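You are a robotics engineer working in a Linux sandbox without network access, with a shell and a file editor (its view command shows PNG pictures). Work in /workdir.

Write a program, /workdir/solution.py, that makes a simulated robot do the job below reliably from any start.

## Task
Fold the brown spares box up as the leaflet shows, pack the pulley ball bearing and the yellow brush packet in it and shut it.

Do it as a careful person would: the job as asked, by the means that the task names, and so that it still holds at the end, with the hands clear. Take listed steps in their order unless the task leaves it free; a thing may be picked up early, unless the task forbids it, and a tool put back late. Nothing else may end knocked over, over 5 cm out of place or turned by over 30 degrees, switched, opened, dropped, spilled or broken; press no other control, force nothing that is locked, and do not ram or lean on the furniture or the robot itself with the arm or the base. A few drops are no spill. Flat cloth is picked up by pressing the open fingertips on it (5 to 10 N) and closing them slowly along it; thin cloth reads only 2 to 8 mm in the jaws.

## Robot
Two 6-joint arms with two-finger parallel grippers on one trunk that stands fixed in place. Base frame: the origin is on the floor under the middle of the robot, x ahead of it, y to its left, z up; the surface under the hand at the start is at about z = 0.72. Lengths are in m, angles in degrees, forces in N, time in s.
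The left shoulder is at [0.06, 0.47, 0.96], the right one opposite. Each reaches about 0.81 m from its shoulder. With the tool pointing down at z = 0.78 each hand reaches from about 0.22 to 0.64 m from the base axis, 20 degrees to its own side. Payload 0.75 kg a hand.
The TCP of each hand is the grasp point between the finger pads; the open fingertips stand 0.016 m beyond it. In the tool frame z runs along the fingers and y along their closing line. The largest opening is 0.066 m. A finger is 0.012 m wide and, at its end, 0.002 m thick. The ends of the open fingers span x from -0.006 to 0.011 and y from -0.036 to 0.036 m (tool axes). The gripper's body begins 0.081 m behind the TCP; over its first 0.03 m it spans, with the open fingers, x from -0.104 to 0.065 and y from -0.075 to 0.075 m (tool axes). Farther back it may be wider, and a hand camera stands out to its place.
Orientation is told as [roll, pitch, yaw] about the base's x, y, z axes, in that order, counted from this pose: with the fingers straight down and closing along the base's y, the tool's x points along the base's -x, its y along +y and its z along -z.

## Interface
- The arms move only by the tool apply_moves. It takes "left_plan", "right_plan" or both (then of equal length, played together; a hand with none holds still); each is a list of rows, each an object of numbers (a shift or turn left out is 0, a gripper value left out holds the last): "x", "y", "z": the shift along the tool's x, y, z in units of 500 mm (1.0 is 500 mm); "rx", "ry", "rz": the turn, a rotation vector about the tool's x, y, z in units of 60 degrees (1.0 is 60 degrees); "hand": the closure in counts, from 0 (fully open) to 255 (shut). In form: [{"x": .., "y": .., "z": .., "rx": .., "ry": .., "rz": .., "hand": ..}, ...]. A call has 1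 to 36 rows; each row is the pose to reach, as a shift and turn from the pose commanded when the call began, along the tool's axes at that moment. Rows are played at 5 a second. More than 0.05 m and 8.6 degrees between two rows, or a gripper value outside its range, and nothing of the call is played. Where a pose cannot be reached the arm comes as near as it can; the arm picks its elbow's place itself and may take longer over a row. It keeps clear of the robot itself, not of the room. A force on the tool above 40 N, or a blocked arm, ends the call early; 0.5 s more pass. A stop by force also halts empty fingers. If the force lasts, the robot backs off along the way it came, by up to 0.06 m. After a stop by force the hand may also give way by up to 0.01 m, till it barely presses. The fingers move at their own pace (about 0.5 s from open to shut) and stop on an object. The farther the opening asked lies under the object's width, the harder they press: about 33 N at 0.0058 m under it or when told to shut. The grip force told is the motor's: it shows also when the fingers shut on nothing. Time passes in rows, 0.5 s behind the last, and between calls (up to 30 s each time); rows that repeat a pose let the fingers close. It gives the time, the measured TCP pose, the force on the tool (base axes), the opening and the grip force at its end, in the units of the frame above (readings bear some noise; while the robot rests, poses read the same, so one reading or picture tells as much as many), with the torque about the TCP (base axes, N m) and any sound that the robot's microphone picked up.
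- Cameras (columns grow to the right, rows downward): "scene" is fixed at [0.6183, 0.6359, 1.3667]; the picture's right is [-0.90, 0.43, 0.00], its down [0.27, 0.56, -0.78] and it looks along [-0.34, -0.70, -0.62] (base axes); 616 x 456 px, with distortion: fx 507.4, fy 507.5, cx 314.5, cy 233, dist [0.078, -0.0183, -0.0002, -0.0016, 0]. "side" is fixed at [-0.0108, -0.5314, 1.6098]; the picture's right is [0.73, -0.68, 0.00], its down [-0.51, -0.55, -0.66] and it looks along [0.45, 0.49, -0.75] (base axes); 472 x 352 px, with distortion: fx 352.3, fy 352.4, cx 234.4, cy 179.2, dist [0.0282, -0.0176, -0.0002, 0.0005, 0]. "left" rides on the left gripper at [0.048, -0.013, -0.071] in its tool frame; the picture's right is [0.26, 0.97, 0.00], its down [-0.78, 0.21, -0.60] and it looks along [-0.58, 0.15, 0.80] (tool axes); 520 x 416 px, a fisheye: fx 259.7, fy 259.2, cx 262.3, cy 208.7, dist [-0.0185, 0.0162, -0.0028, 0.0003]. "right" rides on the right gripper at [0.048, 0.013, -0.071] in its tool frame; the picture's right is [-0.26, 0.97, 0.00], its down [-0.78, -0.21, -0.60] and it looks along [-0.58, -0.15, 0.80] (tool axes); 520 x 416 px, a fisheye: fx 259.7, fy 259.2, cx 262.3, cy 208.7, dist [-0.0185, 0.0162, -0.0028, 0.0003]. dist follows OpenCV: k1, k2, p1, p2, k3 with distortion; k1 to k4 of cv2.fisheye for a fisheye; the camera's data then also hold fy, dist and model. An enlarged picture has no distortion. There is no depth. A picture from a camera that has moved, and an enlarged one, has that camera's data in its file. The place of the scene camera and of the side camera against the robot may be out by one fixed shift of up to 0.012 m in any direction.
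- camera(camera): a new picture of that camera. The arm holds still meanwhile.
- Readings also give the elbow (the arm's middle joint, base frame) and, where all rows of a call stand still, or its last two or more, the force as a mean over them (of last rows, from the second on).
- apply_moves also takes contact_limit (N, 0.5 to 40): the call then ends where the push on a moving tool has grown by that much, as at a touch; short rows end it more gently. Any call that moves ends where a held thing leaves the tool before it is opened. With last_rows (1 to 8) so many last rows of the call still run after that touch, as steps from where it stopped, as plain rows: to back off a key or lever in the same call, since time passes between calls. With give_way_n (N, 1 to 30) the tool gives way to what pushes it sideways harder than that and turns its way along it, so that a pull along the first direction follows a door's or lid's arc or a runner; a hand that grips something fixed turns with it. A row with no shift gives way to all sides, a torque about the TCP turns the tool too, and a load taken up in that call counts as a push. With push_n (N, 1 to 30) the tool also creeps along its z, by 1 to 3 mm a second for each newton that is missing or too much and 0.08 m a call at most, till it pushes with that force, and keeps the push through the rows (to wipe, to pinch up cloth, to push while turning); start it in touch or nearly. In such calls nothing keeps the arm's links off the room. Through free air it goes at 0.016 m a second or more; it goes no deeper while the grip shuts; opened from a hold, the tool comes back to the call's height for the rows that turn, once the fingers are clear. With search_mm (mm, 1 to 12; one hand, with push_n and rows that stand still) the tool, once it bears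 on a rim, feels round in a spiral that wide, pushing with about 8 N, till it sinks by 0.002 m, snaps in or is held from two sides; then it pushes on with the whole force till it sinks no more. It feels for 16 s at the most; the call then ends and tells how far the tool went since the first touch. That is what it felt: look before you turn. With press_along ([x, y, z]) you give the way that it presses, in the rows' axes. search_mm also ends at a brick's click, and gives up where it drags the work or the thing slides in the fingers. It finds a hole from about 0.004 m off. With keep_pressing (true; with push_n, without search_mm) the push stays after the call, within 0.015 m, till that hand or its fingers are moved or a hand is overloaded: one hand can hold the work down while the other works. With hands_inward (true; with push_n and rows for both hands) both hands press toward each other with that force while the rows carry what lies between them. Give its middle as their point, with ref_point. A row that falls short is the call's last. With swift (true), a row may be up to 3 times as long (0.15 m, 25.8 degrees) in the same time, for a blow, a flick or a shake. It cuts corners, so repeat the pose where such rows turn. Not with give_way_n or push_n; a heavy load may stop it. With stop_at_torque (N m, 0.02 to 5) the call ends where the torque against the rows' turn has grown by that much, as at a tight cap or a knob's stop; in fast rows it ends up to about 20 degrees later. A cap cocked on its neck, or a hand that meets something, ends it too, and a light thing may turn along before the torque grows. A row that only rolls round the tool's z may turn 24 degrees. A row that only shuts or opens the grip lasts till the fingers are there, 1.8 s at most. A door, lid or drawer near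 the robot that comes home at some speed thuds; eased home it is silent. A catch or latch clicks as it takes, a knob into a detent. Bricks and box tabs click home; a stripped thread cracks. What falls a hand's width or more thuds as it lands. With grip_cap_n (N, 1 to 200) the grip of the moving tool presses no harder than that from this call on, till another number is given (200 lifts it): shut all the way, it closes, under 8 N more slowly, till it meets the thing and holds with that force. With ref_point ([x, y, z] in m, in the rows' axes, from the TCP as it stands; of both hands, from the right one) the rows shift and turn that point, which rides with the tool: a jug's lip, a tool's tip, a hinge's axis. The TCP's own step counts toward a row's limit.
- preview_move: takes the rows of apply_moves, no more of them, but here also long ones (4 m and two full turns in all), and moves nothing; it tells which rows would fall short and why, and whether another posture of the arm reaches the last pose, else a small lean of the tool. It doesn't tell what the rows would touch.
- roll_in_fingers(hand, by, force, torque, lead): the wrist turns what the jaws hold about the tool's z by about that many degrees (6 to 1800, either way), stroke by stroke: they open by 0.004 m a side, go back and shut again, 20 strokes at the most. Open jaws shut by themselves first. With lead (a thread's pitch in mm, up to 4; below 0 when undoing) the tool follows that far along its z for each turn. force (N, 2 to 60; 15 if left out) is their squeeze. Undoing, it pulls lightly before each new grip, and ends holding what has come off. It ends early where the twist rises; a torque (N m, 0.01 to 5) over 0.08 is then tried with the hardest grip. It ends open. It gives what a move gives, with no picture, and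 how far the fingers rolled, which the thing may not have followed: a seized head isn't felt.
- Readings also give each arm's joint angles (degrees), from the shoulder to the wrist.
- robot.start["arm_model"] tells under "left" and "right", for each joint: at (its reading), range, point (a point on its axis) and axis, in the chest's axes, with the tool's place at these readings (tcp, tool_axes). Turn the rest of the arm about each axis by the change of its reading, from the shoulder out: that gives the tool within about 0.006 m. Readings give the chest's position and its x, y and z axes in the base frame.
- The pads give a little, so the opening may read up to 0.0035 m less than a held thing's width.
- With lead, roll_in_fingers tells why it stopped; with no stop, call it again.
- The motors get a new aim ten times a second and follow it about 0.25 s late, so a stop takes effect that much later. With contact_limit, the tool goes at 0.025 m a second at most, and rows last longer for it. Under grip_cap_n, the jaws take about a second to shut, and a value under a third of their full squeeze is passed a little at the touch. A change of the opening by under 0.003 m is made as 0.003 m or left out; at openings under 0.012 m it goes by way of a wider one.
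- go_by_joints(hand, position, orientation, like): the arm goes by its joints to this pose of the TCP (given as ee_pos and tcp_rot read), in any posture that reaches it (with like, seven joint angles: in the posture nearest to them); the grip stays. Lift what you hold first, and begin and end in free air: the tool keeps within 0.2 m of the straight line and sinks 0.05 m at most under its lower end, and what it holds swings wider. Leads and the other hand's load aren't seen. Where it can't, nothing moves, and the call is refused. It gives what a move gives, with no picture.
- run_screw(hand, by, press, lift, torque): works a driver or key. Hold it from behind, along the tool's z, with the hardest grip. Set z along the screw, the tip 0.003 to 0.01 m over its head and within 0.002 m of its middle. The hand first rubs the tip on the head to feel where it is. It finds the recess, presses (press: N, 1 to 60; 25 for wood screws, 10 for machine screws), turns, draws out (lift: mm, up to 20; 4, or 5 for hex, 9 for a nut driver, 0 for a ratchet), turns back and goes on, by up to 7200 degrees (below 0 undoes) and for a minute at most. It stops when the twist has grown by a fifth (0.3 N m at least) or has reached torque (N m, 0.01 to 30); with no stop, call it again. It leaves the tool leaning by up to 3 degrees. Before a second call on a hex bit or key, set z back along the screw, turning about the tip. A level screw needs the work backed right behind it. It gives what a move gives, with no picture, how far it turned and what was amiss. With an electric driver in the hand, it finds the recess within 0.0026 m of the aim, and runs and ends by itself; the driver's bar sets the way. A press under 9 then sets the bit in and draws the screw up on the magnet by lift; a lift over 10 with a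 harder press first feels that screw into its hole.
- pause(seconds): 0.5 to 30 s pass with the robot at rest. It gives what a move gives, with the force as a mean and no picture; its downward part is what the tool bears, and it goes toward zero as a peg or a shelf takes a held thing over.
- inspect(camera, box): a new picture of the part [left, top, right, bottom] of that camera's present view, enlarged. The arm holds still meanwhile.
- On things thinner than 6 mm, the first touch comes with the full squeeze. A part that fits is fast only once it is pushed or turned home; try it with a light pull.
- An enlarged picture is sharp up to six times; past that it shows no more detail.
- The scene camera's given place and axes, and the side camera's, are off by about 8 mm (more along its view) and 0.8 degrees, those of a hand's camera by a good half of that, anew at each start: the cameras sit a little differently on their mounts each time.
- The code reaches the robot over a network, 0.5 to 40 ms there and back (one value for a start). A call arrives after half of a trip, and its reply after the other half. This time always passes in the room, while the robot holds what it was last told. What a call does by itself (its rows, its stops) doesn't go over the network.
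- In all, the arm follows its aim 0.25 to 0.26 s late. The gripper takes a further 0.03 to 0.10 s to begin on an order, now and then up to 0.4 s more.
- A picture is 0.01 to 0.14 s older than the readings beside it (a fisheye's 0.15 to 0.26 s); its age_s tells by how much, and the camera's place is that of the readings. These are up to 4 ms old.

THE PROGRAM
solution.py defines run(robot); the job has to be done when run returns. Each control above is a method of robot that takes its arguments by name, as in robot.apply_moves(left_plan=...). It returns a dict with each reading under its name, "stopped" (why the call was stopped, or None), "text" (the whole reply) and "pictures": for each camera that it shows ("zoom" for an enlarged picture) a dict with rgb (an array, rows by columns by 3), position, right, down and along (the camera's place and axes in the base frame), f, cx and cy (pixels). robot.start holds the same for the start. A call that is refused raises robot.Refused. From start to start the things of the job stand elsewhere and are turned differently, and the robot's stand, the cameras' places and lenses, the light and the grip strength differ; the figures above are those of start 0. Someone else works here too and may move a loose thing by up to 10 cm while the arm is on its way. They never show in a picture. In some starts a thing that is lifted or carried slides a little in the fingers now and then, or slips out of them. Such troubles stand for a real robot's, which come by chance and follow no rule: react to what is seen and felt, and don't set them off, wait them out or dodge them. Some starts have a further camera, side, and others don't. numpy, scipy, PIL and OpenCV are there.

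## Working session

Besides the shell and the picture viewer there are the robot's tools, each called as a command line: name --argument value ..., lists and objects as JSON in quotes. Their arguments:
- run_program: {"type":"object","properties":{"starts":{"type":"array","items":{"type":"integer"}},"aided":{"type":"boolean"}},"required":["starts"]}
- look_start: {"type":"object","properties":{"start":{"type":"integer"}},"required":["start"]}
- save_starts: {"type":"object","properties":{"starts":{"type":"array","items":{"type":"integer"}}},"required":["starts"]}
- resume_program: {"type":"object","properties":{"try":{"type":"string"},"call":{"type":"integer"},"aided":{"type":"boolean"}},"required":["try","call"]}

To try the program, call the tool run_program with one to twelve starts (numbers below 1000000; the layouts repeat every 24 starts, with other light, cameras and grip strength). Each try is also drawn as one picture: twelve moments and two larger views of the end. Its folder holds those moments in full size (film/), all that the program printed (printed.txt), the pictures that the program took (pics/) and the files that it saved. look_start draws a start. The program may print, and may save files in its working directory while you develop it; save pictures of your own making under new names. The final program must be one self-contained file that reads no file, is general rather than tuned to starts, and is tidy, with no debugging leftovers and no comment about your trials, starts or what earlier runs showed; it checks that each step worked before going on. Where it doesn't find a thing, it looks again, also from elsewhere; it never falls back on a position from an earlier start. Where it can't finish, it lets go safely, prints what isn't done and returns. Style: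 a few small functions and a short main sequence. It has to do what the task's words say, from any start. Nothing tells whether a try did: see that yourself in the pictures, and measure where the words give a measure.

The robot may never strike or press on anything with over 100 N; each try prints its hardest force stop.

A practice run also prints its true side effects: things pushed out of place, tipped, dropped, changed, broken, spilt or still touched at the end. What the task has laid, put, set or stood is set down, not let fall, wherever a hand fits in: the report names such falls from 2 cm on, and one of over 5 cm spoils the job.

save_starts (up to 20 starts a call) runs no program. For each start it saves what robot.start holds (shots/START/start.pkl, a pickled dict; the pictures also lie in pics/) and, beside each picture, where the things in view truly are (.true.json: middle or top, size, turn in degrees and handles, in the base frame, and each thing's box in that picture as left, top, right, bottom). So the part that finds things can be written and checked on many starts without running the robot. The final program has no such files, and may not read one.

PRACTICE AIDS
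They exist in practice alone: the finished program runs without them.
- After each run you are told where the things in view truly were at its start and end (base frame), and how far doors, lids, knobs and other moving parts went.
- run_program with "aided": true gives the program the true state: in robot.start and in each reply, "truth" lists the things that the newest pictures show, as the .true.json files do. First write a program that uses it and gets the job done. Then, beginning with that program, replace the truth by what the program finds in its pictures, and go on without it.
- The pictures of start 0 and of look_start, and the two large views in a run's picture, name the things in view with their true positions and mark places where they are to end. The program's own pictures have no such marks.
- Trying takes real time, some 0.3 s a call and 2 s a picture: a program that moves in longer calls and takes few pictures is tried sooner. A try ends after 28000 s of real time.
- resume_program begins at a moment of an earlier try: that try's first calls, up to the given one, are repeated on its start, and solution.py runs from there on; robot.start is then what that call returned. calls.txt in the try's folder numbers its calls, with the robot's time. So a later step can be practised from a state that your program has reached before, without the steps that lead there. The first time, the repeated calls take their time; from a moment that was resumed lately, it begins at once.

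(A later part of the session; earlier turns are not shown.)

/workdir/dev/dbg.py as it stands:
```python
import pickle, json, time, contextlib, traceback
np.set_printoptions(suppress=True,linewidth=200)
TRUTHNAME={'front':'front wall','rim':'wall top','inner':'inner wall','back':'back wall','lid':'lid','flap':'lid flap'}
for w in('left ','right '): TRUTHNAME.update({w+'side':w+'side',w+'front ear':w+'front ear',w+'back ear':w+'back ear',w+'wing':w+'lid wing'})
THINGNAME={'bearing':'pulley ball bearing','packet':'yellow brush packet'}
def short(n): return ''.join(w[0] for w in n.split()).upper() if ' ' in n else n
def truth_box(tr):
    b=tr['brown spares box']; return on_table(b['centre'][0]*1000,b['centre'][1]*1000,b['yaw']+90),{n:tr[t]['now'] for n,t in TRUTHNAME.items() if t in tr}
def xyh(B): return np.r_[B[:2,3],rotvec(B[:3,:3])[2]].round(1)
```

```bash
cd /workdir; ls; cat build.sh; cat show.sh; cat dev/harness.py; wc -l src/*.py
```

```text
build.sh
dev
mont.py
old
pics
runs
shots
show.sh
solution.py
src
start0
#!/bin/bash
# build.sh final | build.sh LAST [RUN STEP [exp.py]]
cd /workdir; cat src/*.py > solution.py
[ "$1" = final ] && exit
{ echo; echo "LAST=$1"; [ -n "$2" ] && echo "RESUME=($2,$3)" || echo "RESUME=None"; cat dev/dbg.py dev/harness.py $4; } >> solution.py
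#!/bin/bash
# logs of the last N runs
cd /workdir; for r in $(ls -d runs/* | tail -${1:-1}); do echo "== $r"; sed -E 's/ +/ /g; s/\[ /[/g' $r/log.txt; done
class Spy:
    """wraps the robot: keeps truth, pictures and a call count"""
    def __init__(s,robot):
        s.r=robot; s.start=robot.start; s.Refused=robot.Refused; s.truth={}; s.pics=[]; s.n=0; s.log=[]; s.job=None; s.marks={}; s.note(robot.start,'start',{})
    def note(s,r,name,kw):
        for t in r.get('truth',[]): s.truth[t['name'].replace('brown spares box ','')]=t
        s.last=r if 'left_ee_pos' in r else s.last
        e=dict({k:v for k,v in r.items() if k not in('pictures','truth','text','arm_model')},call=name,n=s.n)
        if s.job: e['goal']={a.name:(a.goal,np.array(a.force),a.offset) for a in s.job.hands.arms}
        if s.truth: e['truth']=(xyh(truth_box(s.truth)[0]),truth_box(s.truth)[1],s.truth['brown spares box']['tilt'])
        s.log.append(e)
        for k in('heard','stopped'):
            if r.get(k): print('  * call',s.n,k,r[k][:90])
        for k in r:
            if 'short' in k: print('  * call',s.n,k,r[k])
    def __getattr__(s,name):
        def call(**kw):
            r=getattr(s.r,name)(**kw); s.n+=1; s.note(r,name,kw); return r
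        return call
    def mark(s,name):
        j=s.job; st={k:v for k,v in j.__dict__.items() if k not in('hands','things','top','room')}
        s.marks[name]=pickle.dumps(dict(arms=[a.__dict__ for a in j.hands.arms],truth=s.truth,n=s.n,job=st,things={t.name:T for t,T in j.things.items()}))
def _wrap(cls,name,after):
    f=getattr(cls,name)
    def g(self,*a,**k):
        r=f(self,*a,**k); after(self,r,*a,**k); return r
    setattr(cls,name,g)
_ROBOT=None; _LAST={}
def _picture(h,p,arm): _ROBOT.pics.append(dict(p,rgb=cv2.imencode('.png',p['rgb'])[1],arm=arm.name,n=_ROBOT.n,truth=dict(_ROBOT.truth)))
def _look(j,r,changed=()):
    tr=_ROBOT.truth; ta=truth_box(tr)[1] if tr else {}
    show=[n for n in j.angles if n in changed or abs(j.angles[n]-ta.get(n,j.angles[n]))>4]
    print('  #%d look'%_ROBOT.n,xyh(j.box),('off %s'%(xyh(j.box)-xyh(truth_box(tr)[0])).round(1) if tr else ''),'pur %.2f'%_LAST['purity'],' '.join('%s=%.0f'%(short(n),j.angles[n])+('(%.0f)'%ta[n] if n in ta else '') for n in show))
def _spot(j,ok,thing,pics):
    t=_ROBOT.truth.get(THINGNAME[thing.name]); T=j.things.get(thing)
    print('  #%d spot'%_ROBOT.n,thing.name,'%.2f'%max(thing.sight(p,j.top)[0] for p in pics),xyh(T) if ok else 'NO',('off %s %.0f'%((T[:2,3]-np.array(t['centre'][:2])*1000).round(1),(heading(T)-t['yaw']+90)%180-90 if thing is PACKET else 0) if ok and t else ''))
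def _survey(j,r):
    print('  #%d survey'%_ROBOT.n,xyh(j.box),('off %s'%(xyh(j.box)-xyh(truth_box(_ROBOT.truth)[0])).round(1) if _ROBOT.truth else ''),'misfit',np.round(_LAST['misfit'],1))
def _rub(s,ok,*a): print('  #%d rub'%_ROBOT.n,ok,s.tip().round())
_wrap(Hands,'picture',_picture); _wrap(Job,'look',_look); _wrap(Job,'spot',_spot); _wrap(Job,'survey',_survey); _wrap(Stroke,'rub_up',_rub)
_purity,_calibrate,_accomplish,_run,_init=purity,calibrate,accomplish,run,Job.__init__
def purity(*a): _LAST['purity']=_purity(*a); return _LAST['purity']
def calibrate(*a): r=_calibrate(*a); _LAST['misfit']=r[1]; return r
def _jinit(j,robot): _init(j,robot); robot.job=j
Job.__init__=_jinit
def accomplish(job,step):
    k=[s.what for s in STEPS].index(step.what)
    if k>LAST: return False
    _ROBOT.mark(k); print('STEP',k,step.what,'call',_ROBOT.n,'t=%.0f'%_ROBOT.last['clock']); sys.stdout.flush()
    return _accomplish(job,step)
def resumed(spy,run,k):
    import glob
    d=pickle.load(open(glob.glob('/workdir/runs/%03d_*'%run)[0]+'/data.pkl','rb')); m=pickle.loads(d['marks'][k])
    h=Hands.__new__(Hands); h.robot=spy; h.arms=[]; h.clicks=0
    for a in m['arms']: arm=Arm.__new__(Arm); arm.__dict__.update(a); h.arms.append(arm)
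    h.left,h.right=h.arms; j=spy.job=Job.__new__(Job); j.__dict__.update(m['job']); j.hands=h; j.top,j.room=d['maps']
    j.things={t:m['things'][t.name] for t in(BEARING,PACKET)}; spy.n=m['n']; spy.truth={**m['truth'],**spy.truth} if spy.truth else {}
    return j
import sys
def run(robot):
    global _ROBOT
    with open('log.txt','w') as f, contextlib.redirect_stdout(f):
        spy=_ROBOT=Spy(robot); t0=time.time()
        try:
            if RESUME:
                j=resumed(spy,*RESUME)
                if 'experiment' in globals(): experiment(j)
                else:
                    for st in STEPS[RESUME[1]:]:
                        if not accomplish(j,st): print('Not done',st.what); break
                    j.arrive({})
            else: _run(spy)
        except Exception: traceback.print_exc(file=f)
        print('calls',spy.n,'sim',round(spy.last['clock']),'real',round(time.time()-t0),'cpu',round(time.process_time()),time.strftime('%H:%M:%S'))
        if spy.truth: print('END',' '.join('%s=%.0f'%(short(n),a) for n,a in truth_box(spy.truth)[1].items()))
        if spy.job: spy.mark('end'); pickle.dump(dict(log=spy.log,pics=spy.pics,marks=spy.marks,maps=(spy.job.top,spy.job.room)),open('data.pkl','wb'))
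  105 src/a_geom.py
  234 src/b_arm.py
   87 src/c_blank.py
  255 src/d_vision.py
  125 src/e_job.py
  217 src/f_card.py
   95 src/g_lid.py
   72 src/h_things.py
   83 src/i_main.py
 1273 total
```

```bash
cd /workdir; cat src/a_geom.py src/b_arm.py src/c_blank.py
```

```text
"""Fold the spares box as the leaflet shows, pack the bearing and the packet, shut the lid.

Lengths are in mm, angles in degrees, forces in N; poses are 4x4 matrices.
The box frame has its origin on the table under the middle of the floor panel,
x towards the lid and y to the left.
"""
import re
from collections import namedtuple

import cv2
import numpy as np
from scipy.ndimage import (binary_opening, distance_transform_edt, gaussian_filter1d, label, map_coordinates,
                           maximum_filter1d)
from scipy.optimize import least_squares
from scipy.spatial.transform import Rotation

X, Y, Z = np.eye(3)
DOWN = np.diag([-1.0, 1.0, -1.0])
TABLE = 720.0


class Trouble(Exception):
    """A step did not go as planned."""


# ---------------------------------------------------------------- geometry

def unit(v):
    return np.asarray(v, float) / np.linalg.norm(v)


def rot(axis, angle=1.0):
    return cv2.Rodrigues(np.asarray(axis, float) * np.radians(angle))[0]


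def rotvec(R):
    return np.degrees(Rotation.from_matrix(R).as_rotvec())


def pose(position=(0, 0, 0), R=np.eye(3)):
    T = np.eye(4)
    T[:3, :3], T[:3, 3] = R, position
    return T


def inv(T):
    return pose(-T[:3, :3].T @ T[:3, 3], T[:3, :3].T)


def apply(T, points):
    return np.asarray(points, float) @ T[:3, :3].T + T[:3, 3]


def about(point, axis, angle):
    R = rot(axis, angle)
    return pose(point - R @ point, R)


def nudged(T, d):
    """T shifted by d[:3] and turned about its own origin by the rotation vector d[3:]."""
    return pose(T[:3, 3] + d[:3], rot(d[3:]) @ T[:3, :3])


def gap(A, B):
    """The nudge that takes A to B."""
    return np.r_[B[:3, 3] - A[:3, 3], rotvec(B[:3, :3] @ A[:3, :3].T)]


def between(A, B, count):
    return [nudged(A, gap(A, B) * share) for share in np.linspace(0, 1, count)]


def up(T, height):
    return nudged(T, np.r_[0, 0, height, 0, 0, 0])


def apart(A, B):
    """The distance between two poses, seen from above."""
    return np.linalg.norm((A - B)[:2, 3])


def heading(T):
    return np.degrees(np.arctan2(T[1, 0], T[0, 0]))


def on_table(x, y, turn=0):
    return pose([x, y, TABLE], rot(Z, turn))


def from_axes(position_m, axes):
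    U, _, V = np.linalg.svd(np.array(axes).T)
    return pose(1000 * np.array(position_m), U @ V)


def leaning(towards, tilt, spin=0):
    """Tool orientation with the hand leaning by tilt towards a heading.

    With spin 0 or 180 the jaws close along that heading, with 90 or -90 across it."""
    return rot(Z, towards) @ rot(Y, tilt) @ rot(Z, spin - 90) @ DOWN


def arc(radius, angle):
    return radius * np.cos(np.radians(angle)), radius * np.sin(np.radians(angle))


# ---------------------------------------------------------------- arms

JOINTS = [0, 1, 3, 4, 5, 6]                           # the third reading is a dummy
STIFFNESS = np.array([45, 265, 227, 50, 90, 10.0])    # N m / rad
FRICTION = np.array([0.15, 0.82, 0.44, 0.15, 0.22, 0.18])  # lag of a moving joint, degrees
SAG = np.array([0, 2.3, 1.85, 0, 0, 0]) / 1000        # degrees per mm of lever to the wrist
SINK = np.array([0, 0.55, 0.05, 0, 0, 0])             # how far the joints sink after a stop
WIDE = 66.0
FINGERTIP = np.array([2.0, 0, 16])
HAND_CORNERS = np.array([(x, y, z) for xs, ys, zs in (((-22, 22), (-75, 75), (-111, -81)),
                                                      ((-122, 65), (-25, 25), (-150, -90)))
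                         for x in xs for y in ys for z in zs])
PLATFORM = 190, 835                                   # front and top of the robot's own deck
NO_FORCE = np.zeros(3)
PARK = np.array([25, -5, 110, 0, 75, 0.0])


class Arm:
    """One arm: its kinematics, its calibration and what it was last told."""

    def __init__(self, start, name):
        model = start["arm_model"][name]
        chest = from_axes(start["chest position"], start["chest axes"])
        self.name, self.side = name, 1 if name == "left" else -1
        self.zero = np.array(model["at"])[JOINTS]
        self.limits = np.array(model["range"])[JOINTS].T
        self.points = apply(chest, 1000 * np.array(model["point"])[JOINTS])
        self.axes = [chest[:3, :3] @ unit(model["axis"][j]) for j in JOINTS]
        self.tool = chest @ from_axes(model["tcp"], model["tool_axes"])
        self.offset = np.zeros(6)      # true joint angles less their readings
        self.mount = np.eye(4)         # true camera pose in the frame of the reported one
        self.unsure = True             # of the pose that the motors hold
        self.read(start)
        self.camera = inv(self.reported) @ camera_pose(start["pictures"][name])
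        self.reset(self.reported)

    def chain(self, q):
        """Tool pose, and point and axis of each joint, at the angles q."""
        T, points, axes = np.eye(4), [], []
        for point, axis, turn in zip(self.points, self.axes, q - self.zero):
            points.append(apply(T, point))
            axes.append(T[:3, :3] @ axis)
            T = T @ about(point, axis, turn)
        return T @ self.tool, np.array(points), np.array(axes)

    def forward(self, q):
        return self.chain(np.asarray(q, float))[0]

    def eye(self, readings):
        """The true pose of the hand's camera."""
        return self.forward(readings + self.offset) @ self.camera @ self.mount

    def solve(self, T, q):
        """Joint angles for the pose T, found from the guess q, and the miss in mm."""
        weight = np.array([1, 1, 1, 3.5, 3.5, 3.5])
        for _ in range(50):
            F, points, axes = self.chain(q)
            miss = gap(F, T) * weight
            if np.linalg.norm(miss) < 0.02:
                break
            J = np.c_[np.radians(np.cross(axes, F[:3, 3] - points)), axes] * weight
            step = np.linalg.solve(J @ J.T + 0.003 * np.eye(6), J @ miss)
            q = np.clip(q + step * min(1, 20 / np.abs(step).max()), *self.limits)
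        return q, np.linalg.norm(miss)

    def posture(self, T):
        """The least twisted joint angles that reach T, or None."""
        found = [self.solve(T, np.array([50.0, 35, 85, roll, pitch, spin]))
                 for roll, pitch in ((0, 45), (80, 45), (-80, 45), (0, -45)) for spin in (-90, 90)]
        found = [q for q, miss in found if miss < 0.5]
        return min(found, key=lambda q: 1.3 * abs(q[3]) + 0.3 * abs(q[5]) + 60 * (q[4] < 0), default=None)

    def ease(self, poses, room):
        """The least margin, in about degrees, that the arm keeps on its way through the poses.

        room is a map of the distance to whatever stands on the table."""
        q, margins = self.posture(poses[0]), []
        for T in poses if q is not None else ():
            q, miss = self.solve(T, q)
            x, _, z = (corners := apply(T, HAND_CORNERS)).T
            deck = np.maximum(x - PLATFORM[0], z - PLATFORM[1]).min()
            clear = (read_map(room, corners) + 0.2 * (z - TABLE)).min()
            margins += [*(q - self.limits[0]), *(self.limits[1] - q), abs(q[4]) - 10, (q[2] - 40) / 2,
                        deck / 2, clear / 3, 50 - 50 * miss]
        return min(margins, default=-999)

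    def read(self, reply):
        R = Rotation.from_euler("xyz", reply[self.name + "_tcp_rot"], degrees=True).as_matrix()
        self.reported = pose(1000 * np.array(reply[self.name + "_ee_pos"]), R @ DOWN)
        self.angles = np.array(reply[self.name + "_joint angles"])[JOINTS]
        self.opening = 1000 * reply[self.name + "_opening"]

    @property
    def pose(self):
        """Where the tool truly is."""
        return self.forward(self.angles + self.offset)

    def reset(self, sent):
        """Start planning afresh from the readings; sent is the pose that the motors hold."""
        self.sent, self.goal_q, self.goal = sent, self.angles + self.offset, self.pose
        self.drift, self.force, self.jaws = np.zeros(6), NO_FORCE, self.opening

    def command(self, q, force):
        """The pose to send so that the soft joints come to q while the fingertips exert force."""
        self.drift = np.clip(self.drift + (q - self.goal_q) / 0.12, -1, 1)
        self.goal_q, self.force = q, force
        self.goal, points, axes = self.chain(q)
        torque = np.cross(axes, apply(self.goal, FINGERTIP) - points) @ force / 1000
        sag = SAG * (np.cross(axes, points[4] - points) @ -Z)
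        give = np.degrees(torque / STIFFNESS) + FRICTION * self.drift - sag
        return self.forward(q - self.offset + give)

    def line(self, targets, force=NO_FORCE, step=20, turn=6, least=1):
        """Commands for straight moves through the targets, with the force ramped over the first."""
        commands = []
        for target in np.reshape(targets, (-1, 4, 4)):
            begin, force_before = self.goal, self.force
            d = gap(begin, target)
            n = int(max(least, np.ceil(np.linalg.norm(d[:3]) / step), np.ceil(np.linalg.norm(d[3:]) / turn)))
            for share in np.arange(1, n + 1) / n:
                q, miss = self.solve(nudged(begin, d * share), self.goal_q)
                if miss > 4:
                    raise Trouble(f"the {self.name} arm cannot reach {target[:3, 3].round()}")
                commands.append(self.command(q, force_before + (force - force_before) * share))
        return commands

    def raised(self, q, height):
        """Joint angles like q, but with the tool at least at a height above the table."""
        T = self.forward(q)
        return self.solve(up(T, max(0, TABLE + height - T[2, 3])), q)[0]

    def swing(self, q):
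        """Commands for a move through free air, straight in the joints."""
        begin, share = self.goal_q, np.linspace(0, 1, 9)
        path = [self.forward(begin + (q - begin) * s) for s in share]
        steps = np.array([gap(a, b) for a, b in zip(path, path[1:])]).reshape(-1, 2, 3)
        n = int(0.99 + max(8 * (np.linalg.norm(steps, axis=2) / [30, 6.5]).max(), np.abs(q - begin).max() / 10))
        return [self.command(begin + (q - begin) * (i + 1) / n, NO_FORCE) for i in range(n)]


def short_steps(begin, poses):
    """The poses, with more put in between wherever one row could not make the step."""
    rows = []
    for a, b in zip([begin, *poses], poses):
        d = gap(a, b)
        rows += between(a, b, 2 + int(max(np.linalg.norm(d[:3]) / 45, np.linalg.norm(d[3:]) / 8.3)))[1:]
    return rows


class Hands:
    """The two arms and the calls that move them."""

    def __init__(self, robot):
        self.robot, self.clicks = robot, 0
        self.left, self.right = self.arms = Arm(robot.start, "left"), Arm(robot.start, "right")

    def other(self, arm):
        return self.left if arm is self.right else self.right

    def wait(self, seconds):
        if seconds:
            self.take(self.robot.pause(seconds=seconds))

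    def take(self, reply):
        self.clicks += (reply.get("heard") or "").count("click")
        for arm in self.arms:
            arm.read(reply)
        return reply

    def jump(self, arm, q):
        """Go to the joint angles q with the robot's own planner; this also fixes the commanded pose."""
        T = arm.forward(q - arm.offset)
        rpy = Rotation.from_matrix(T[:3, :3] @ DOWN).as_euler("xyz", degrees=True)
        self.take(self.robot.go_by_joints(hand=arm.name, position=(T[:3, 3] / 1000).tolist(),
                                          orientation=rpy.tolist(), like=np.insert(q, 2, 0).tolist()))
        arm.reset(T)
        arm.unsure = False

    def play(self, commands, carrying=False, **options):
        """Play lists of commanded poses, given per arm, together."""
        while any(commands.values()):
            commands = {arm: short_steps(arm.sent, poses or [arm.sent]) for arm, poses in commands.items()}
            count, plans = min(36, max(map(len, commands.values()))), {}
            for arm, poses in commands.items():
                poses += poses[-1:] * (count - len(poses))
                steps = [gap(np.eye(4), inv(arm.sent) @ T) / [500, 500, 500, 60, 60, 60] for T in poses[:count]]
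                closure = float(np.clip(255 * (1 - arm.jaws / WIDE), 0, 255))
                plans[arm.name + "_plan"] = [dict(zip(("x", "y", "z", "rx", "ry", "rz"), s.tolist()), hand=closure)
                                             for s in steps]
                arm.sent = poses[count - 1]
            stopped = self.take(self.robot.apply_moves(**plans, **options))["stopped"]
            if stopped:
                count = int(re.search(r"row (\d+)|$", stopped)[1] or count) - 1
                for arm in self.arms:
                    commands.setdefault(arm, [arm.sent] * (count + 1))
                    arm.sent, arm.unsure = arm.forward(arm.angles - SINK), True
                if carrying or "left the tool" not in stopped:     # card may give way between the jaws
                    for arm in self.arms:
                        arm.reset(arm.sent)
                    raise Trouble(stopped)
            commands = {arm: poses[count:] for arm, poses in commands.items()}

    def move(self, arm, targets, force=NO_FORCE, carrying=False, **pace):
        self.play({arm: arm.line(targets, force, **pace)}, carrying)

    def grip(self, arm, opening, cap=200):
        arm.jaws = opening
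        self.play({arm: [arm.sent] * 4}, grip_cap_n=cap)

    def picture(self, arm):
        """A picture from the hand's camera, with the joint readings that go with it."""
        self.wait(0.5)
        picture = self.robot.camera(camera=arm.name)["pictures"][arm.name]
        readings = arm.solve(camera_pose(picture) @ inv(arm.camera), arm.angles)[0]
        return dict(without_fingers(picture, arm), arm=arm, readings=readings)

    def back_off(self):
        """Let go and draw both hands back from whatever they touch."""
        for arm in self.arms:
            arm.reset(arm.sent)
            arm.jaws = min(WIDE, arm.opening + 20)
        for way in (lambda T: T, lambda T: up(T @ pose(-25 * Z), 10), lambda T: up(T, 40)):
            try:
                self.play({arm: 2 * [arm.sent] + arm.swing(arm.solve(way(arm.goal), arm.goal_q)[0])
                           for arm in self.arms})
            except (Trouble, self.robot.Refused) as trouble:
                print("While backing off:", trouble)


def fingertip_at(point, R, finger=0, opening=0):
    """Tool pose that puts a fingertip at point; finger is +1 or -1 for one jaw, 0 for the middle."""
    return pose(point - R @ (FINGERTIP + finger * opening / 2 * Y), R)


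# ---------------------------------------------------------------- the blank

HALF = 1.5   # half the card's thickness, and the height of the creases


def panel_table():
    """name: (parent, a point on the crease, crease axis, convex outline when flat)."""
    def across(u0, v0, u1, v1):
        return [(u0, v0), (u0, -v0), (u1, -v1), (u1, v1)]

    panels = {
        "floor": (None, (0, 0), X, across(-61.5, 81.5, 61.5, 81.5)),
        "front": ("floor", (-61.5, 0), Y, across(-100.6, 82.9, -61.5, 82.9)),
        "rim": ("front", (-100.6, 0), Y, across(-107.4, 79, -100.6, 79)),
        "inner": ("rim", (-107.4, 0), Y, across(-144, 75.8, -107.4, 78.6)),
        "back": ("floor", (61.5, 0), -Y, across(61.5, 81.5, 100.6, 81.5)),
        "lid": ("back", (100.6, 0), -Y, across(100.6, 78.2, 213.5, 78.2)),
        "flap": ("lid", (213.5, 0), -Y, across(213.5, 72.7, 244.5, 60.8))}
    for s, side in ((1, "left "), (-1, "right ")):
        for name, parent, (u, v), axis, outline in (
                ("side", "floor", (0, 81.5), s * X, [(-58.5, 120.6), (-58.5, 81.5), (58.5, 81.5), (58.5, 120.6)]),
                ("front ear", side + "side", (-58.2, 0), Y,
                 [(-108.2, 108.4), (-108.2, 84.8), (-58.2, 84.8), (-58.2, 118.7), (-88.1, 118.7)]),
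                ("back ear", side + "side", (58.2, 0), -Y,
                 [(58.2, 119), (58.2, 85.3), (104.2, 85.3), (104.2, 109), (84.3, 119)]),
                ("wing", "lid", (0, 77), s * X, [(106.6, 77), (207, 77), (194.9, 108.6), (140.8, 108.6),
                                                 (128.7, 102.3), (118.7, 95.7), (111.8, 89.4), (107.8, 83.5)]),
                ("tab", "inner", (0, 0), Y, [(-146.8, 60.3), (-146.8, 29.5), (-144, 27.5), (-144, 62.1)])):
            panels[side + name] = (parent, (u, s * v), axis, [(a, s * b) for a, b in outline[::s]])
    return panels


PANELS = panel_table()
CORNERS = np.array([[(u, v, HALF) for u, v in (outline + outline[-1:] * 4)[:8]] for *_, outline in PANELS.values()])


def panel_frames(angles):
    """Pose of every panel in the box frame, for crease angles given by name."""
    frames = {None: np.eye(4)}
    for name, (parent, point, axis, _) in PANELS.items():
        angle = angles.get(name, 0)
        frames[name] = frames[parent] @ about(np.array([*point, HALF]), axis, angle) if angle else frames[parent]
    return np.array([frames[name] for name in PANELS])


def outlines():
    """Points along the outlines (panel, place, direction, outward normal) and each panel's half planes."""
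    samples, planes = [], []
    for index, (_, _, _, outline) in enumerate(PANELS.values()):
        corners = np.array(outline)
        edges = np.roll(corners, -1, 0) - corners
        lengths = np.linalg.norm(edges, axis=1)
        along = edges / lengths[:, None]
        outward = np.c_[along[:, 1], -along[:, 0]]
        planes.append((outward, (outward * corners).sum(1)))
        for corner, edge, count, a, o in zip(corners, edges, (lengths / 5).astype(int), along, outward):
            samples += [[index, *(corner + edge * (k + 0.5) / count), HALF, *a, 0, *o, 0] for k in range(count)]
    samples = np.array(samples)
    return samples[:, 0].astype(int), samples[:, 1:4], samples[:, 4:7], samples[:, 7:], planes


OWNER, SPOTS, ALONG, OUTWARD, PLANES = outlines()


def placed(frames, points):
    return np.einsum("nij,nj->ni", frames[:, :3, :3], points) + frames[:, :3, 3]


def blank_shape(box, angles):
    """The corners of every panel."""
    frames = box @ panel_frames(angles)
    return np.einsum("nij,nkj->nki", frames[:, :3, :3], CORNERS) + frames[:, None, :3, 3]


def first_hit(frames, eye, points, grow=0.0):
    """The share of the way from eye to each point at which the ray first meets card (inf if never)."""
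    share = np.full(len(points), np.inf)
    for frame, (normals, limits) in zip(frames, PLANES):
        local = inv(frame)
        origin = apply(local, eye)
        rays = apply(local, points) - origin
        t = (HALF + np.sign(origin[2] - HALF) * HALF - origin[2]) / (rays[:, 2] + 1e-9)
        inside = ((origin[:2] + t[:, None] * rays[:, :2]) @ normals.T <= limits + grow).all(1)
        share = np.where(inside & (t > 0), np.minimum(share, t), share)
    return share
```

```bash
cd /workdir; cat src/d_vision.py src/e_job.py
```

```text
# ---------------------------------------------------------------- seeing

CELL = 2.0
GRID = np.stack(np.meshgrid(np.arange(100, 900, CELL), np.arange(-600, 600, CELL), [TABLE]), -1)[:, :, 0]
TALL = 22                    # height of the bearing and of the packet
SEAL_RADIUS = 22
PACKET_CORNERS = np.array([[(x, y, z) for x, y in ((28, 19), (-28, 19), (-28, -19), (28, -19))] for z in (0, TALL)])
PACKET_FACES = np.array([PACKET_CORNERS[1]] + [PACKET_CORNERS[[0, 0, 1, 1], [k - 1, k, k, k - 1]] for k in range(4)])


def camera_pose(picture):
    return from_axes(picture["position"], [picture["right"], picture["down"], picture["along"]])


def project(picture, camera, points):
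    """Pixels of points in a hand camera's fisheye picture."""
    p = apply(inv(camera), points)
    radius = np.hypot(p[..., 0], p[..., 1]) + 1e-9
    theta = np.minimum(np.arctan2(radius, p[..., 2]), 1.5)
    scale = theta * np.polyval([*picture["dist"][::-1], 1], theta ** 2) / radius
    return p[..., :2] * scale[..., None] * [picture["f"], picture["fy"]] + [picture["cx"], picture["cy"]]


def sample(image, pixels):
    return cv2.remap(image, pixels[..., 0].astype("f4"), pixels[..., 1].astype("f4"), cv2.INTER_LINEAR)


def cells(points):
    """Column and row of points in the maps of the table."""
    return (points[..., :2] - GRID[0, 0, :2]) / CELL


def filled(polygons):
    """A map that is 1 inside convex polygons."""
    mask = np.zeros(GRID.shape[:2], "i1")
    for corners in np.rint(16 * cells(polygons)).astype("i4"):
        cv2.fillConvexPoly(mask, corners, 1, shift=4)
    return mask


def distance_to(mask):
    """A map of the distance to a region, below zero inside it."""
    return CELL * (distance_transform_edt(mask == 0) - distance_transform_edt(mask != 0))


def read_map(values, points):
    return map_coordinates(values, cells(np.reshape(points, (-1, 3))).T[::-1], order=0, mode="nearest")


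def overhead(picture, height=0):
    """The picture's red, green and blue as maps of the level at a height above the table."""
    return sample(picture["rgb"], project(picture, picture["pose"], GRID + height * Z)).transpose(2, 0, 1)


def without_fingers(picture, arm):
    """The picture with the hand's own fingers blacked out."""
    rgb = picture["rgb"].copy()
    for side in (1, -1):
        finger = np.array([(x, side * (arm.opening / 2 + y), 18 - d) for d in range(0, 90, 8)
                           for x in (-6 - 0.32 * d, min(9 + 0.3 * d, 28)) for y in (0.08 * d - 2, 4 + 0.36 * d)])
        cv2.fillConvexPoly(rgb, cv2.convexHull(project(picture, arm.camera @ arm.mount, finger).astype("i4")), 0)
    return dict(picture, rgb=rgb)


def sorted_out(picture):
    """The picture in units of the table's colour, with maps of bare table, white paper, card and yellow."""
    picture = dict(picture, pose=picture["arm"].eye(picture["readings"]))
    colours = overhead(picture)
    bluish = (colours[2] > 1.05 * colours[0]) & (colours[2] > 60)
    if bluish.sum() < 500:
        raise Trouble("a picture does not show the table")
    table = np.median(colours[:, bluish], 1)
    red, green, blue = colours / table[:, None, None]
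    cool, warm = red < 1.17 * blue, (red > 1.68 * blue) & (red > 0.55)
    yellow = warm & (green > 1.9 * blue)
    return dict(picture, rgb=(picture["rgb"] / table).astype("f4"), table=cool & (blue > 0.48),
                white=~cool & ~warm & (blue > 0.8), card=warm & ~yellow, yellow=yellow)


def table_top(pictures):
    """A map of the table, with all that lies on it."""
    seen = binary_opening(sum(p["table"] for p in pictures) > 1, iterations=10)
    if not seen.any():
        raise Trouble("the table is not to be seen")
    return filled(cv2.convexHull(GRID[seen, :2].astype("f4")).transpose(1, 0, 2)) > 0


def silhouette(polygons, eye):
    """The part of the table that the polygons hide from the eye."""
    return filled(eye + (polygons - eye) * (eye[2] - TABLE) / np.maximum(eye[2] - polygons[..., 2:], 20))


def views_of(colour, pictures, top):
    """For each picture its eye and a map of votes: 1 for the colour, -1 for bare table."""
    return [(p["pose"][:3, 3], (p[colour] & top).astype("i1") - p["table"]) for p in pictures]


def agreement(polygons, views):
    return sum(cv2.sumElems(silhouette(polygons, eye) * votes)[0] for eye, votes in views)


def purity(polygons, views):
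    """1 if a shape covers only its own colour, less as bare table shows through it."""
    return agreement(polygons, views) / (50 + agreement(polygons, [(eye, np.abs(votes)) for eye, votes in views]))


def climb(score, x, steps, finest=0.1):
    """The place of the best score near x, found by ever smaller steps."""
    best, scale = score(x), 1.0
    while scale > finest:
        before = best
        for step in np.r_[np.diag(steps), -np.diag(steps)] * scale:
            while (value := score(x + step)) > best:
                best, x = value, x + step
        scale /= 1 if best > before else 2
    return x


def search(shape, views, size, turns):
    """The pose of a shape, looked for all over the table; shape gives polygons for a pose."""
    def score(x):
        return agreement(shape(on_table(*x)), views)

    heat = cv2.GaussianBlur(sum((votes > 0).astype("f4") for _, votes in views), (0, 0), size / 4 / CELL)
    middle = GRID.reshape(-1, 3)[heat.argmax()]
    starts = [np.r_[(middle - shape(on_table(0, 0, turn)).mean((0, 1)))[:2], turn] for turn in turns]
    steps = np.array([size / 12, size / 12, 8])
    rough = max((climb(score, x, steps, 0.4) for x in starts), key=score)
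    return on_table(*climb(score, rough, steps / 4))


def sight_packet(picture, top):
    """How clearly the picture shows the packet (about 1 is clear), and its pose."""
    [(eye, _)] = views = views_of("yellow", [picture], top)
    T = search(lambda T: apply(T, PACKET_FACES), views, 56, (0, 60, 120))
    return agreement(apply(T, PACKET_FACES), views) / (1 + silhouette(apply(T, PACKET_FACES), eye).sum()) / 0.8, T


def sight_bearing(picture, top):
    """How clearly the picture shows the bearing's red seal (about 1 is clear), and its pose."""
    red, green, blue = overhead(picture, TALL)
    redness = np.minimum(red - green, red - 2 * green + blue) / (red + green + blue + 0.3)
    off_ring = CELL * np.hypot(*np.mgrid[-18:19, -18:19]) - SEAL_RADIUS
    narrow, wide = (np.exp(-(off_ring / width) ** 2) for width in (2.5, 9))
    response = cv2.filter2D(redness, -1, narrow / narrow.sum() - wide / wide.sum()) * top
    return response.max() / 0.04, on_table(*GRID[response >= 0.8 * response.max()].mean(0)[:2], 0)


def find_edges(picture, camera, angles, reach):
    """Match outline points to edges in the picture: their panels, places, pixel normals and pixels."""
    all_frames = panel_frames(angles)
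    frames, eye, spots = all_frames[OWNER], camera[:3, 3], SPOTS.copy()
    view = eye - placed(frames, spots)
    distance = np.linalg.norm(view, axis=1)
    facing = (view * frames[:, :3, 2]).sum(1) / distance
    spots[:, 2] += np.sign(facing) * HALF
    points = placed(frames, spots)
    pixels = project(picture, camera, points)
    tangent = project(picture, camera, placed(frames, spots + 0.1 * ALONG)) - pixels
    normal = np.c_[-tangent[:, 1], tangent[:, 0]] / (np.linalg.norm(tangent, axis=1)[:, None] + 1e-9)
    per_mm = ((project(picture, camera, placed(frames, spots + OUTWARD)) - pixels) * normal).sum(1)
    normal *= np.sign(per_mm)[:, None]
    ok = (np.abs(facing) > 0.15) & (pixels > 6).all(1) & (pixels < np.array(picture["rgb"].shape[1::-1]) - 6).all(1)
    ok &= first_hit(all_frames, eye, points, 1) > 1 - 4 / distance
    for px in (1.5, 5):
        beyond = spots + OUTWARD * np.minimum(px / (np.abs(per_mm) + 1e-6), 15)[:, None]
        ok &= np.isinf(first_hit(all_frames, eye, placed(frames, beyond)))
    owner, spots, pixels, normal = OWNER[ok], spots[ok], pixels[ok], normal[ok]
    if not ok.any():
        return owner, spots, normal, pixels
    s = np.arange(-reach - 8, reach + 8.1, 0.5)
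    lines = pixels[:, None] + normal[:, None] * s[:, None]
    red, _, blue = sample(picture["rgb"], lines).transpose(2, 0, 1)
    card, table = red - blue, (red < 1.17 * blue) & (blue > 0.35)
    slope = -gaussian_filter1d(card, 1.6, axis=1, order=1)
    inside, outside = np.roll(card, 5, 1), np.roll(card, -5, 1)
    good = (inside > 0.15) & (outside < 0.4 * inside) & np.roll(maximum_filter1d(table, 9, axis=1), -9, 1)
    good &= (np.abs(s) <= reach) & (slope == maximum_filter1d(slope, 3, axis=1)) & (slope > 0.05 * inside)
    score = np.where(good, slope / np.maximum(inside, 0.15) / (1 + np.abs(s) / reach), 0)
    rows, best = np.arange(len(score)), np.clip(score.argmax(1), 1, len(s) - 2)
    a, b, c = (slope[rows, best + k] for k in (-1, 0, 1))
    shift = s[best] + 0.25 * (a - c) / np.minimum(a - 2 * b + c, -1e-6)
    ok = score[rows, best] > 0
    return owner[ok], spots[ok], normal[ok], (pixels + normal * shift[:, None])[ok]


def edge_misses(picture, camera, frames, edges):
    owner, spots, normal, pixels = edges
    return ((project(picture, camera, placed(frames[owner], spots)) - pixels) * normal).sum(1)


def fit_edges(pictures, box, angles, camera_doubt=(0.6, 0.2), reaches=(8, 5, 3)):
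    """Refine the box's pose and the bent creases' angles; also gives the edges that fit, per picture."""
    doubt = np.r_[4, 4, 2, np.tile(np.repeat(camera_doubt, 3), len(pictures)), np.full(len(angles), 5)]

    def state(x):
        move, nudges, turns = np.split(x * doubt, [3, 3 + 6 * len(pictures)])
        moved = nudged(box, np.r_[move[:2], 0, 0, 0, move[2]])
        cameras = [inv(moved) @ nudged(p["pose"], d) for p, d in zip(pictures, nudges.reshape(-1, 6))]
        return moved, {name: angles[name] + turn for name, turn in zip(angles, turns)}, cameras

    def misses(x):
        _, now, cameras = state(x)
        frames = panel_frames(now)
        return [edge_misses(p, camera, frames, e) for p, camera, e in zip(pictures, cameras, edges)]

    x = np.zeros(len(doubt))
    for reach in reaches:
        _, now, cameras = state(x)
        edges = [find_edges(p, camera, now, reach) for p, camera in zip(pictures, cameras)]
        for scale in reach / np.array([3, 4.5, 6]):
            miss = np.concatenate(misses(x))
            J = np.array([(np.concatenate(misses(x + 1e-3 * e)) - miss) / 1e-3 for e in np.eye(len(x))])
            weight = 1 / (1 + (miss / scale) ** 2) ** 2 / (4 * scale ** 2 + 1)
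            x = x - np.linalg.solve((J * weight) @ J.T + np.eye(len(x)), J @ (weight * miss) + x)
    return *state(x)[:2], [[part[np.abs(miss) < 1] for part in e] for e, miss in zip(edges, misses(x))]


def match_box(views, box, angles, changed=()):
    """From a guess, the pose and crease angles of the box; the changed creases may have any angle."""
    def score(x):
        now = {**angles, **dict(zip(changed, x[3:]))}
        return agreement(blank_shape(on_table(*x[:3]), now), views) - 0.3 * np.abs(x - guess)[3:].sum()

    x = guess = np.r_[box[:2, 3], heading(box), [angles[name] for name in changed]]
    for _ in range(2):
        x = climb(score, x, np.r_[4, 4, 2, np.full(len(changed), 8)], 0.2)
        for k in range(3, len(x)):
            x = max([x] + [np.r_[x[:k], angle, x[k + 1:]] for angle in range(0, 130, 8)], key=score)
    return on_table(*x[:3]), {**angles, **dict(zip(changed, x[3:]))}


def calibrate(arms, shots, box):
    """Set the joint offsets and camera mounts from pictures of the flat blank and their edges.

    Gives the blank's pose and each picture's misfit in pixels."""
    doubt = np.r_[np.tile([1, 1, 1, 2.5, 2.5, 2.5, 4, 4, 4, 0.6, 0.6, 0.6], 2), 30, 30, 10]
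    flat = panel_frames({})

    def install(x):
        d = x * doubt
        for arm, part in zip(arms, (d[:12], d[12:24])):
            arm.offset, arm.mount = part[:6], nudged(np.eye(4), part[6:])
        return nudged(box, np.r_[d[24:26], 0, 0, 0, d[26]])

    def misses(x):
        into_box = inv(install(x))
        return [edge_misses(p, into_box @ p["arm"].eye(p["readings"]), flat, edges) for p, edges in shots]

    x = least_squares(lambda x: np.concatenate([m * 4 / np.sqrt(len(m)) for m in misses(x)] + [x]),
                      np.zeros(len(doubt)), method="lm", xtol=1e-3, ftol=1e-3).x
    misfits = [np.sqrt(np.mean(m ** 2)) for m in misses(x)]
    return install(x), misfits


# ---------------------------------------------------------------- what is known of the job

Thing = namedtuple("Thing", "name sight width grips slot")     # grips: turns of the hand that can hold it
BEARING = Thing("bearing", sight_bearing, 52, range(0, 360, 45), (8, 32))
PACKET = Thing("packet", sight_packet, 38, (0, 180), (8, -32))
CLEARLY = 0.55
CALIBRATION_VIEWS = np.array([[47, 23, 111, 59, 20, -99], [58, 57, 45, -28, 64, -103], [44, 54, 49, 49, 87, 9],
                              [40, 20, 106, 22, 76, 30], [43, 23, 114, 69, 32, 91], [62, 55, 45, -26, 78, 124],
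                              [67, 31, 97, -67, 45, 16]], float)
LOOKOUTS = [(300, 260), (300, -260), (430, 300), (430, -300), (320, 60), (320, -60)]


class Job:
    """The hands, the table, and what was last seen of the box and of the things to pack."""

    def __init__(self, robot):
        self.hands = Hands(robot)
        self.top = self.room = self.box = None
        self.angles, self.things, self.locked = {}, {}, False

    def arrive(self, goals, jaws=()):
        """Swing the hands over the box and down to their goals; a hand with no goal goes to rest."""
        hands, height = self.hands, max(135, self.height() + 55)
        ends = {arm: arm.posture(goals[arm]) if arm in goals else PARK for arm in hands.arms}
        if any(q is None for q in ends.values()):
            raise Trouble("a hand cannot reach its place")
        for arm in hands.arms:
            if arm.unsure:
                hands.jump(arm, arm.raised(arm.goal_q, height))
        hands.play({arm: arm.swing(arm.raised(arm.goal_q, height)) for arm in hands.arms})
        for arm, opening in zip(goals, jaws):
            arm.jaws = opening
        inward = {arm: arm.side * (arm.goal - arm.forward(q))[1, 3] for arm, q in ends.items()}
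        waits = {arm: 6 * [arm.sent] * bool(inward[hands.other(arm)] < min(inward[arm], -30)) for arm in ends}
        hands.play({arm: waits[arm] + arm.swing(arm.raised(q, height)) + arm.swing(q) for arm, q in ends.items()})

    def height(self):
        return blank_shape(np.eye(4), self.angles)[..., 2].max()

    def easiest(self, options):
        """Of options (arm, poses, ...), the one that its arm runs through with most to spare."""
        margins = [arm.ease(poses, self.room) for arm, poses, *_ in options]
        if max(margins) < 0:
            raise Trouble("no hand can get there")
        return options[int(np.argmax(margins))]

    def view(self, spots, height=190):
        """Pictures from above spots of the table, given per arm."""
        height = max(height, self.height() + 60)
        self.arrive({arm: pose([x, y, TABLE + height], DOWN) for arm, (x, y) in spots.items()}, (WIDE, WIDE))
        return [sorted_out(self.hands.picture(arm)) for arm in spots]

    def survey(self):
        """Look at the flat blank from many sides: this calibrates the arms and maps the table."""
        hands, raw = self.hands, []
        for arm in hands.arms:
            hands.jump(arm, PARK)
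            arm.jaws = WIDE
        for arm in hands.arms:
            for q in CALIBRATION_VIEWS:
                hands.play({arm: arm.swing(q)})
                raw.append(hands.picture(arm))
            hands.play({arm: arm.swing(PARK)})
        box = calibrate_on_blank(hands.arms, [sorted_out(p) for p in raw])
        for arm in hands.arms:
            arm.reset(arm.sent)
        pictures = [sorted_out(p) for p in raw]
        self.box, self.top = box, table_top(pictures)
        standing = sum(1 * p["white"] - p["table"] for p in pictures) > 0
        self.room = distance_to(binary_opening(standing & self.top, iterations=6))
        for thing in (BEARING, PACKET):
            self.spot(thing, pictures) or self.find(thing)

    def look(self, changed=()):
        """See where the box is and how its creases stand; the changed ones may have any angle."""
        angles = {**dict.fromkeys(changed, 0), **self.angles}
        x, y = np.clip(blank_shape(self.box, angles).mean((0, 1))[:2], (300, -60), (385, 75))
        for back, spread, height in ((10, 115, 190), (40, 170, 250)):
            pictures = self.view({arm: (x - back, y + arm.side * spread) for arm in self.hands.arms}, height)
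            views = views_of("card", pictures, self.top)
            box, now = match_box(views, self.box, angles, changed)
            if purity(blank_shape(box, now), views) < 0.96:
                box = search(lambda T: blank_shape(T, angles), views, 300, range(0, 360, 30))
                box, now = match_box(views, box, angles, list(angles))
            box, now, edges = fit_edges(pictures, box, now)
            if purity(blank_shape(box, now), views) > 0.93 and sum(len(e[0]) for e in edges) > 40:
                self.box, self.angles = box, now
                return
        raise Trouble("the box is not to be seen")

    def spot(self, thing, pictures):
        """Note where a thing lies, if one of the pictures shows it clearly."""
        clarity, T = max((thing.sight(p, self.top) for p in pictures), key=lambda sight: sight[0])
        if clarity > CLEARLY:
            before = heading(self.things.get(thing, T))
            self.things[thing] = on_table(*T[:2, 3], before + (heading(T) - before + 90) % 180 - 90)
        return clarity > CLEARLY

    def find(self, thing):
        """Look for a thing where it should be, then all over the table."""
        expected = [self.things[thing][:2, 3] - (15, 0)] if thing in self.things else []
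        for x, y in expected + LOOKOUTS:
            arm = self.hands.left if y > 0 else self.hands.right
            if self.spot(thing, self.view({arm: (np.clip(x, 270, 430), y)})):
                return
        raise Trouble(f"the {thing.name} is not to be seen")


def calibrate_on_blank(arms, pictures):
    """Calibrate the arms from pictures of the flat blank, and give its pose."""
    views, shots = views_of("card", pictures, table_top(pictures)), []
    box = search(lambda T: blank_shape(T, {}), views, 300, range(0, 360, 30))
    for picture, view in zip(pictures, views):
        seeming = match_box([view], box, {})[0]
        [edges] = fit_edges([picture], seeming, {}, camera_doubt=(12, 4), reaches=(16, 10, 6, 3))[2]
        if len(edges[0]) > 40 and purity(blank_shape(seeming, {}), [view]) > 0.85:
            shots.append((picture, edges))
    while all(sum(p["arm"] is arm for p, _ in shots) >= 4 for arm in arms):
        box, misfits = calibrate(arms, shots, box)
        if max(misfits) < 1.5:
            return box
        del shots[np.argmax(misfits)]
    raise Trouble("the flat blank is not to be seen")
```

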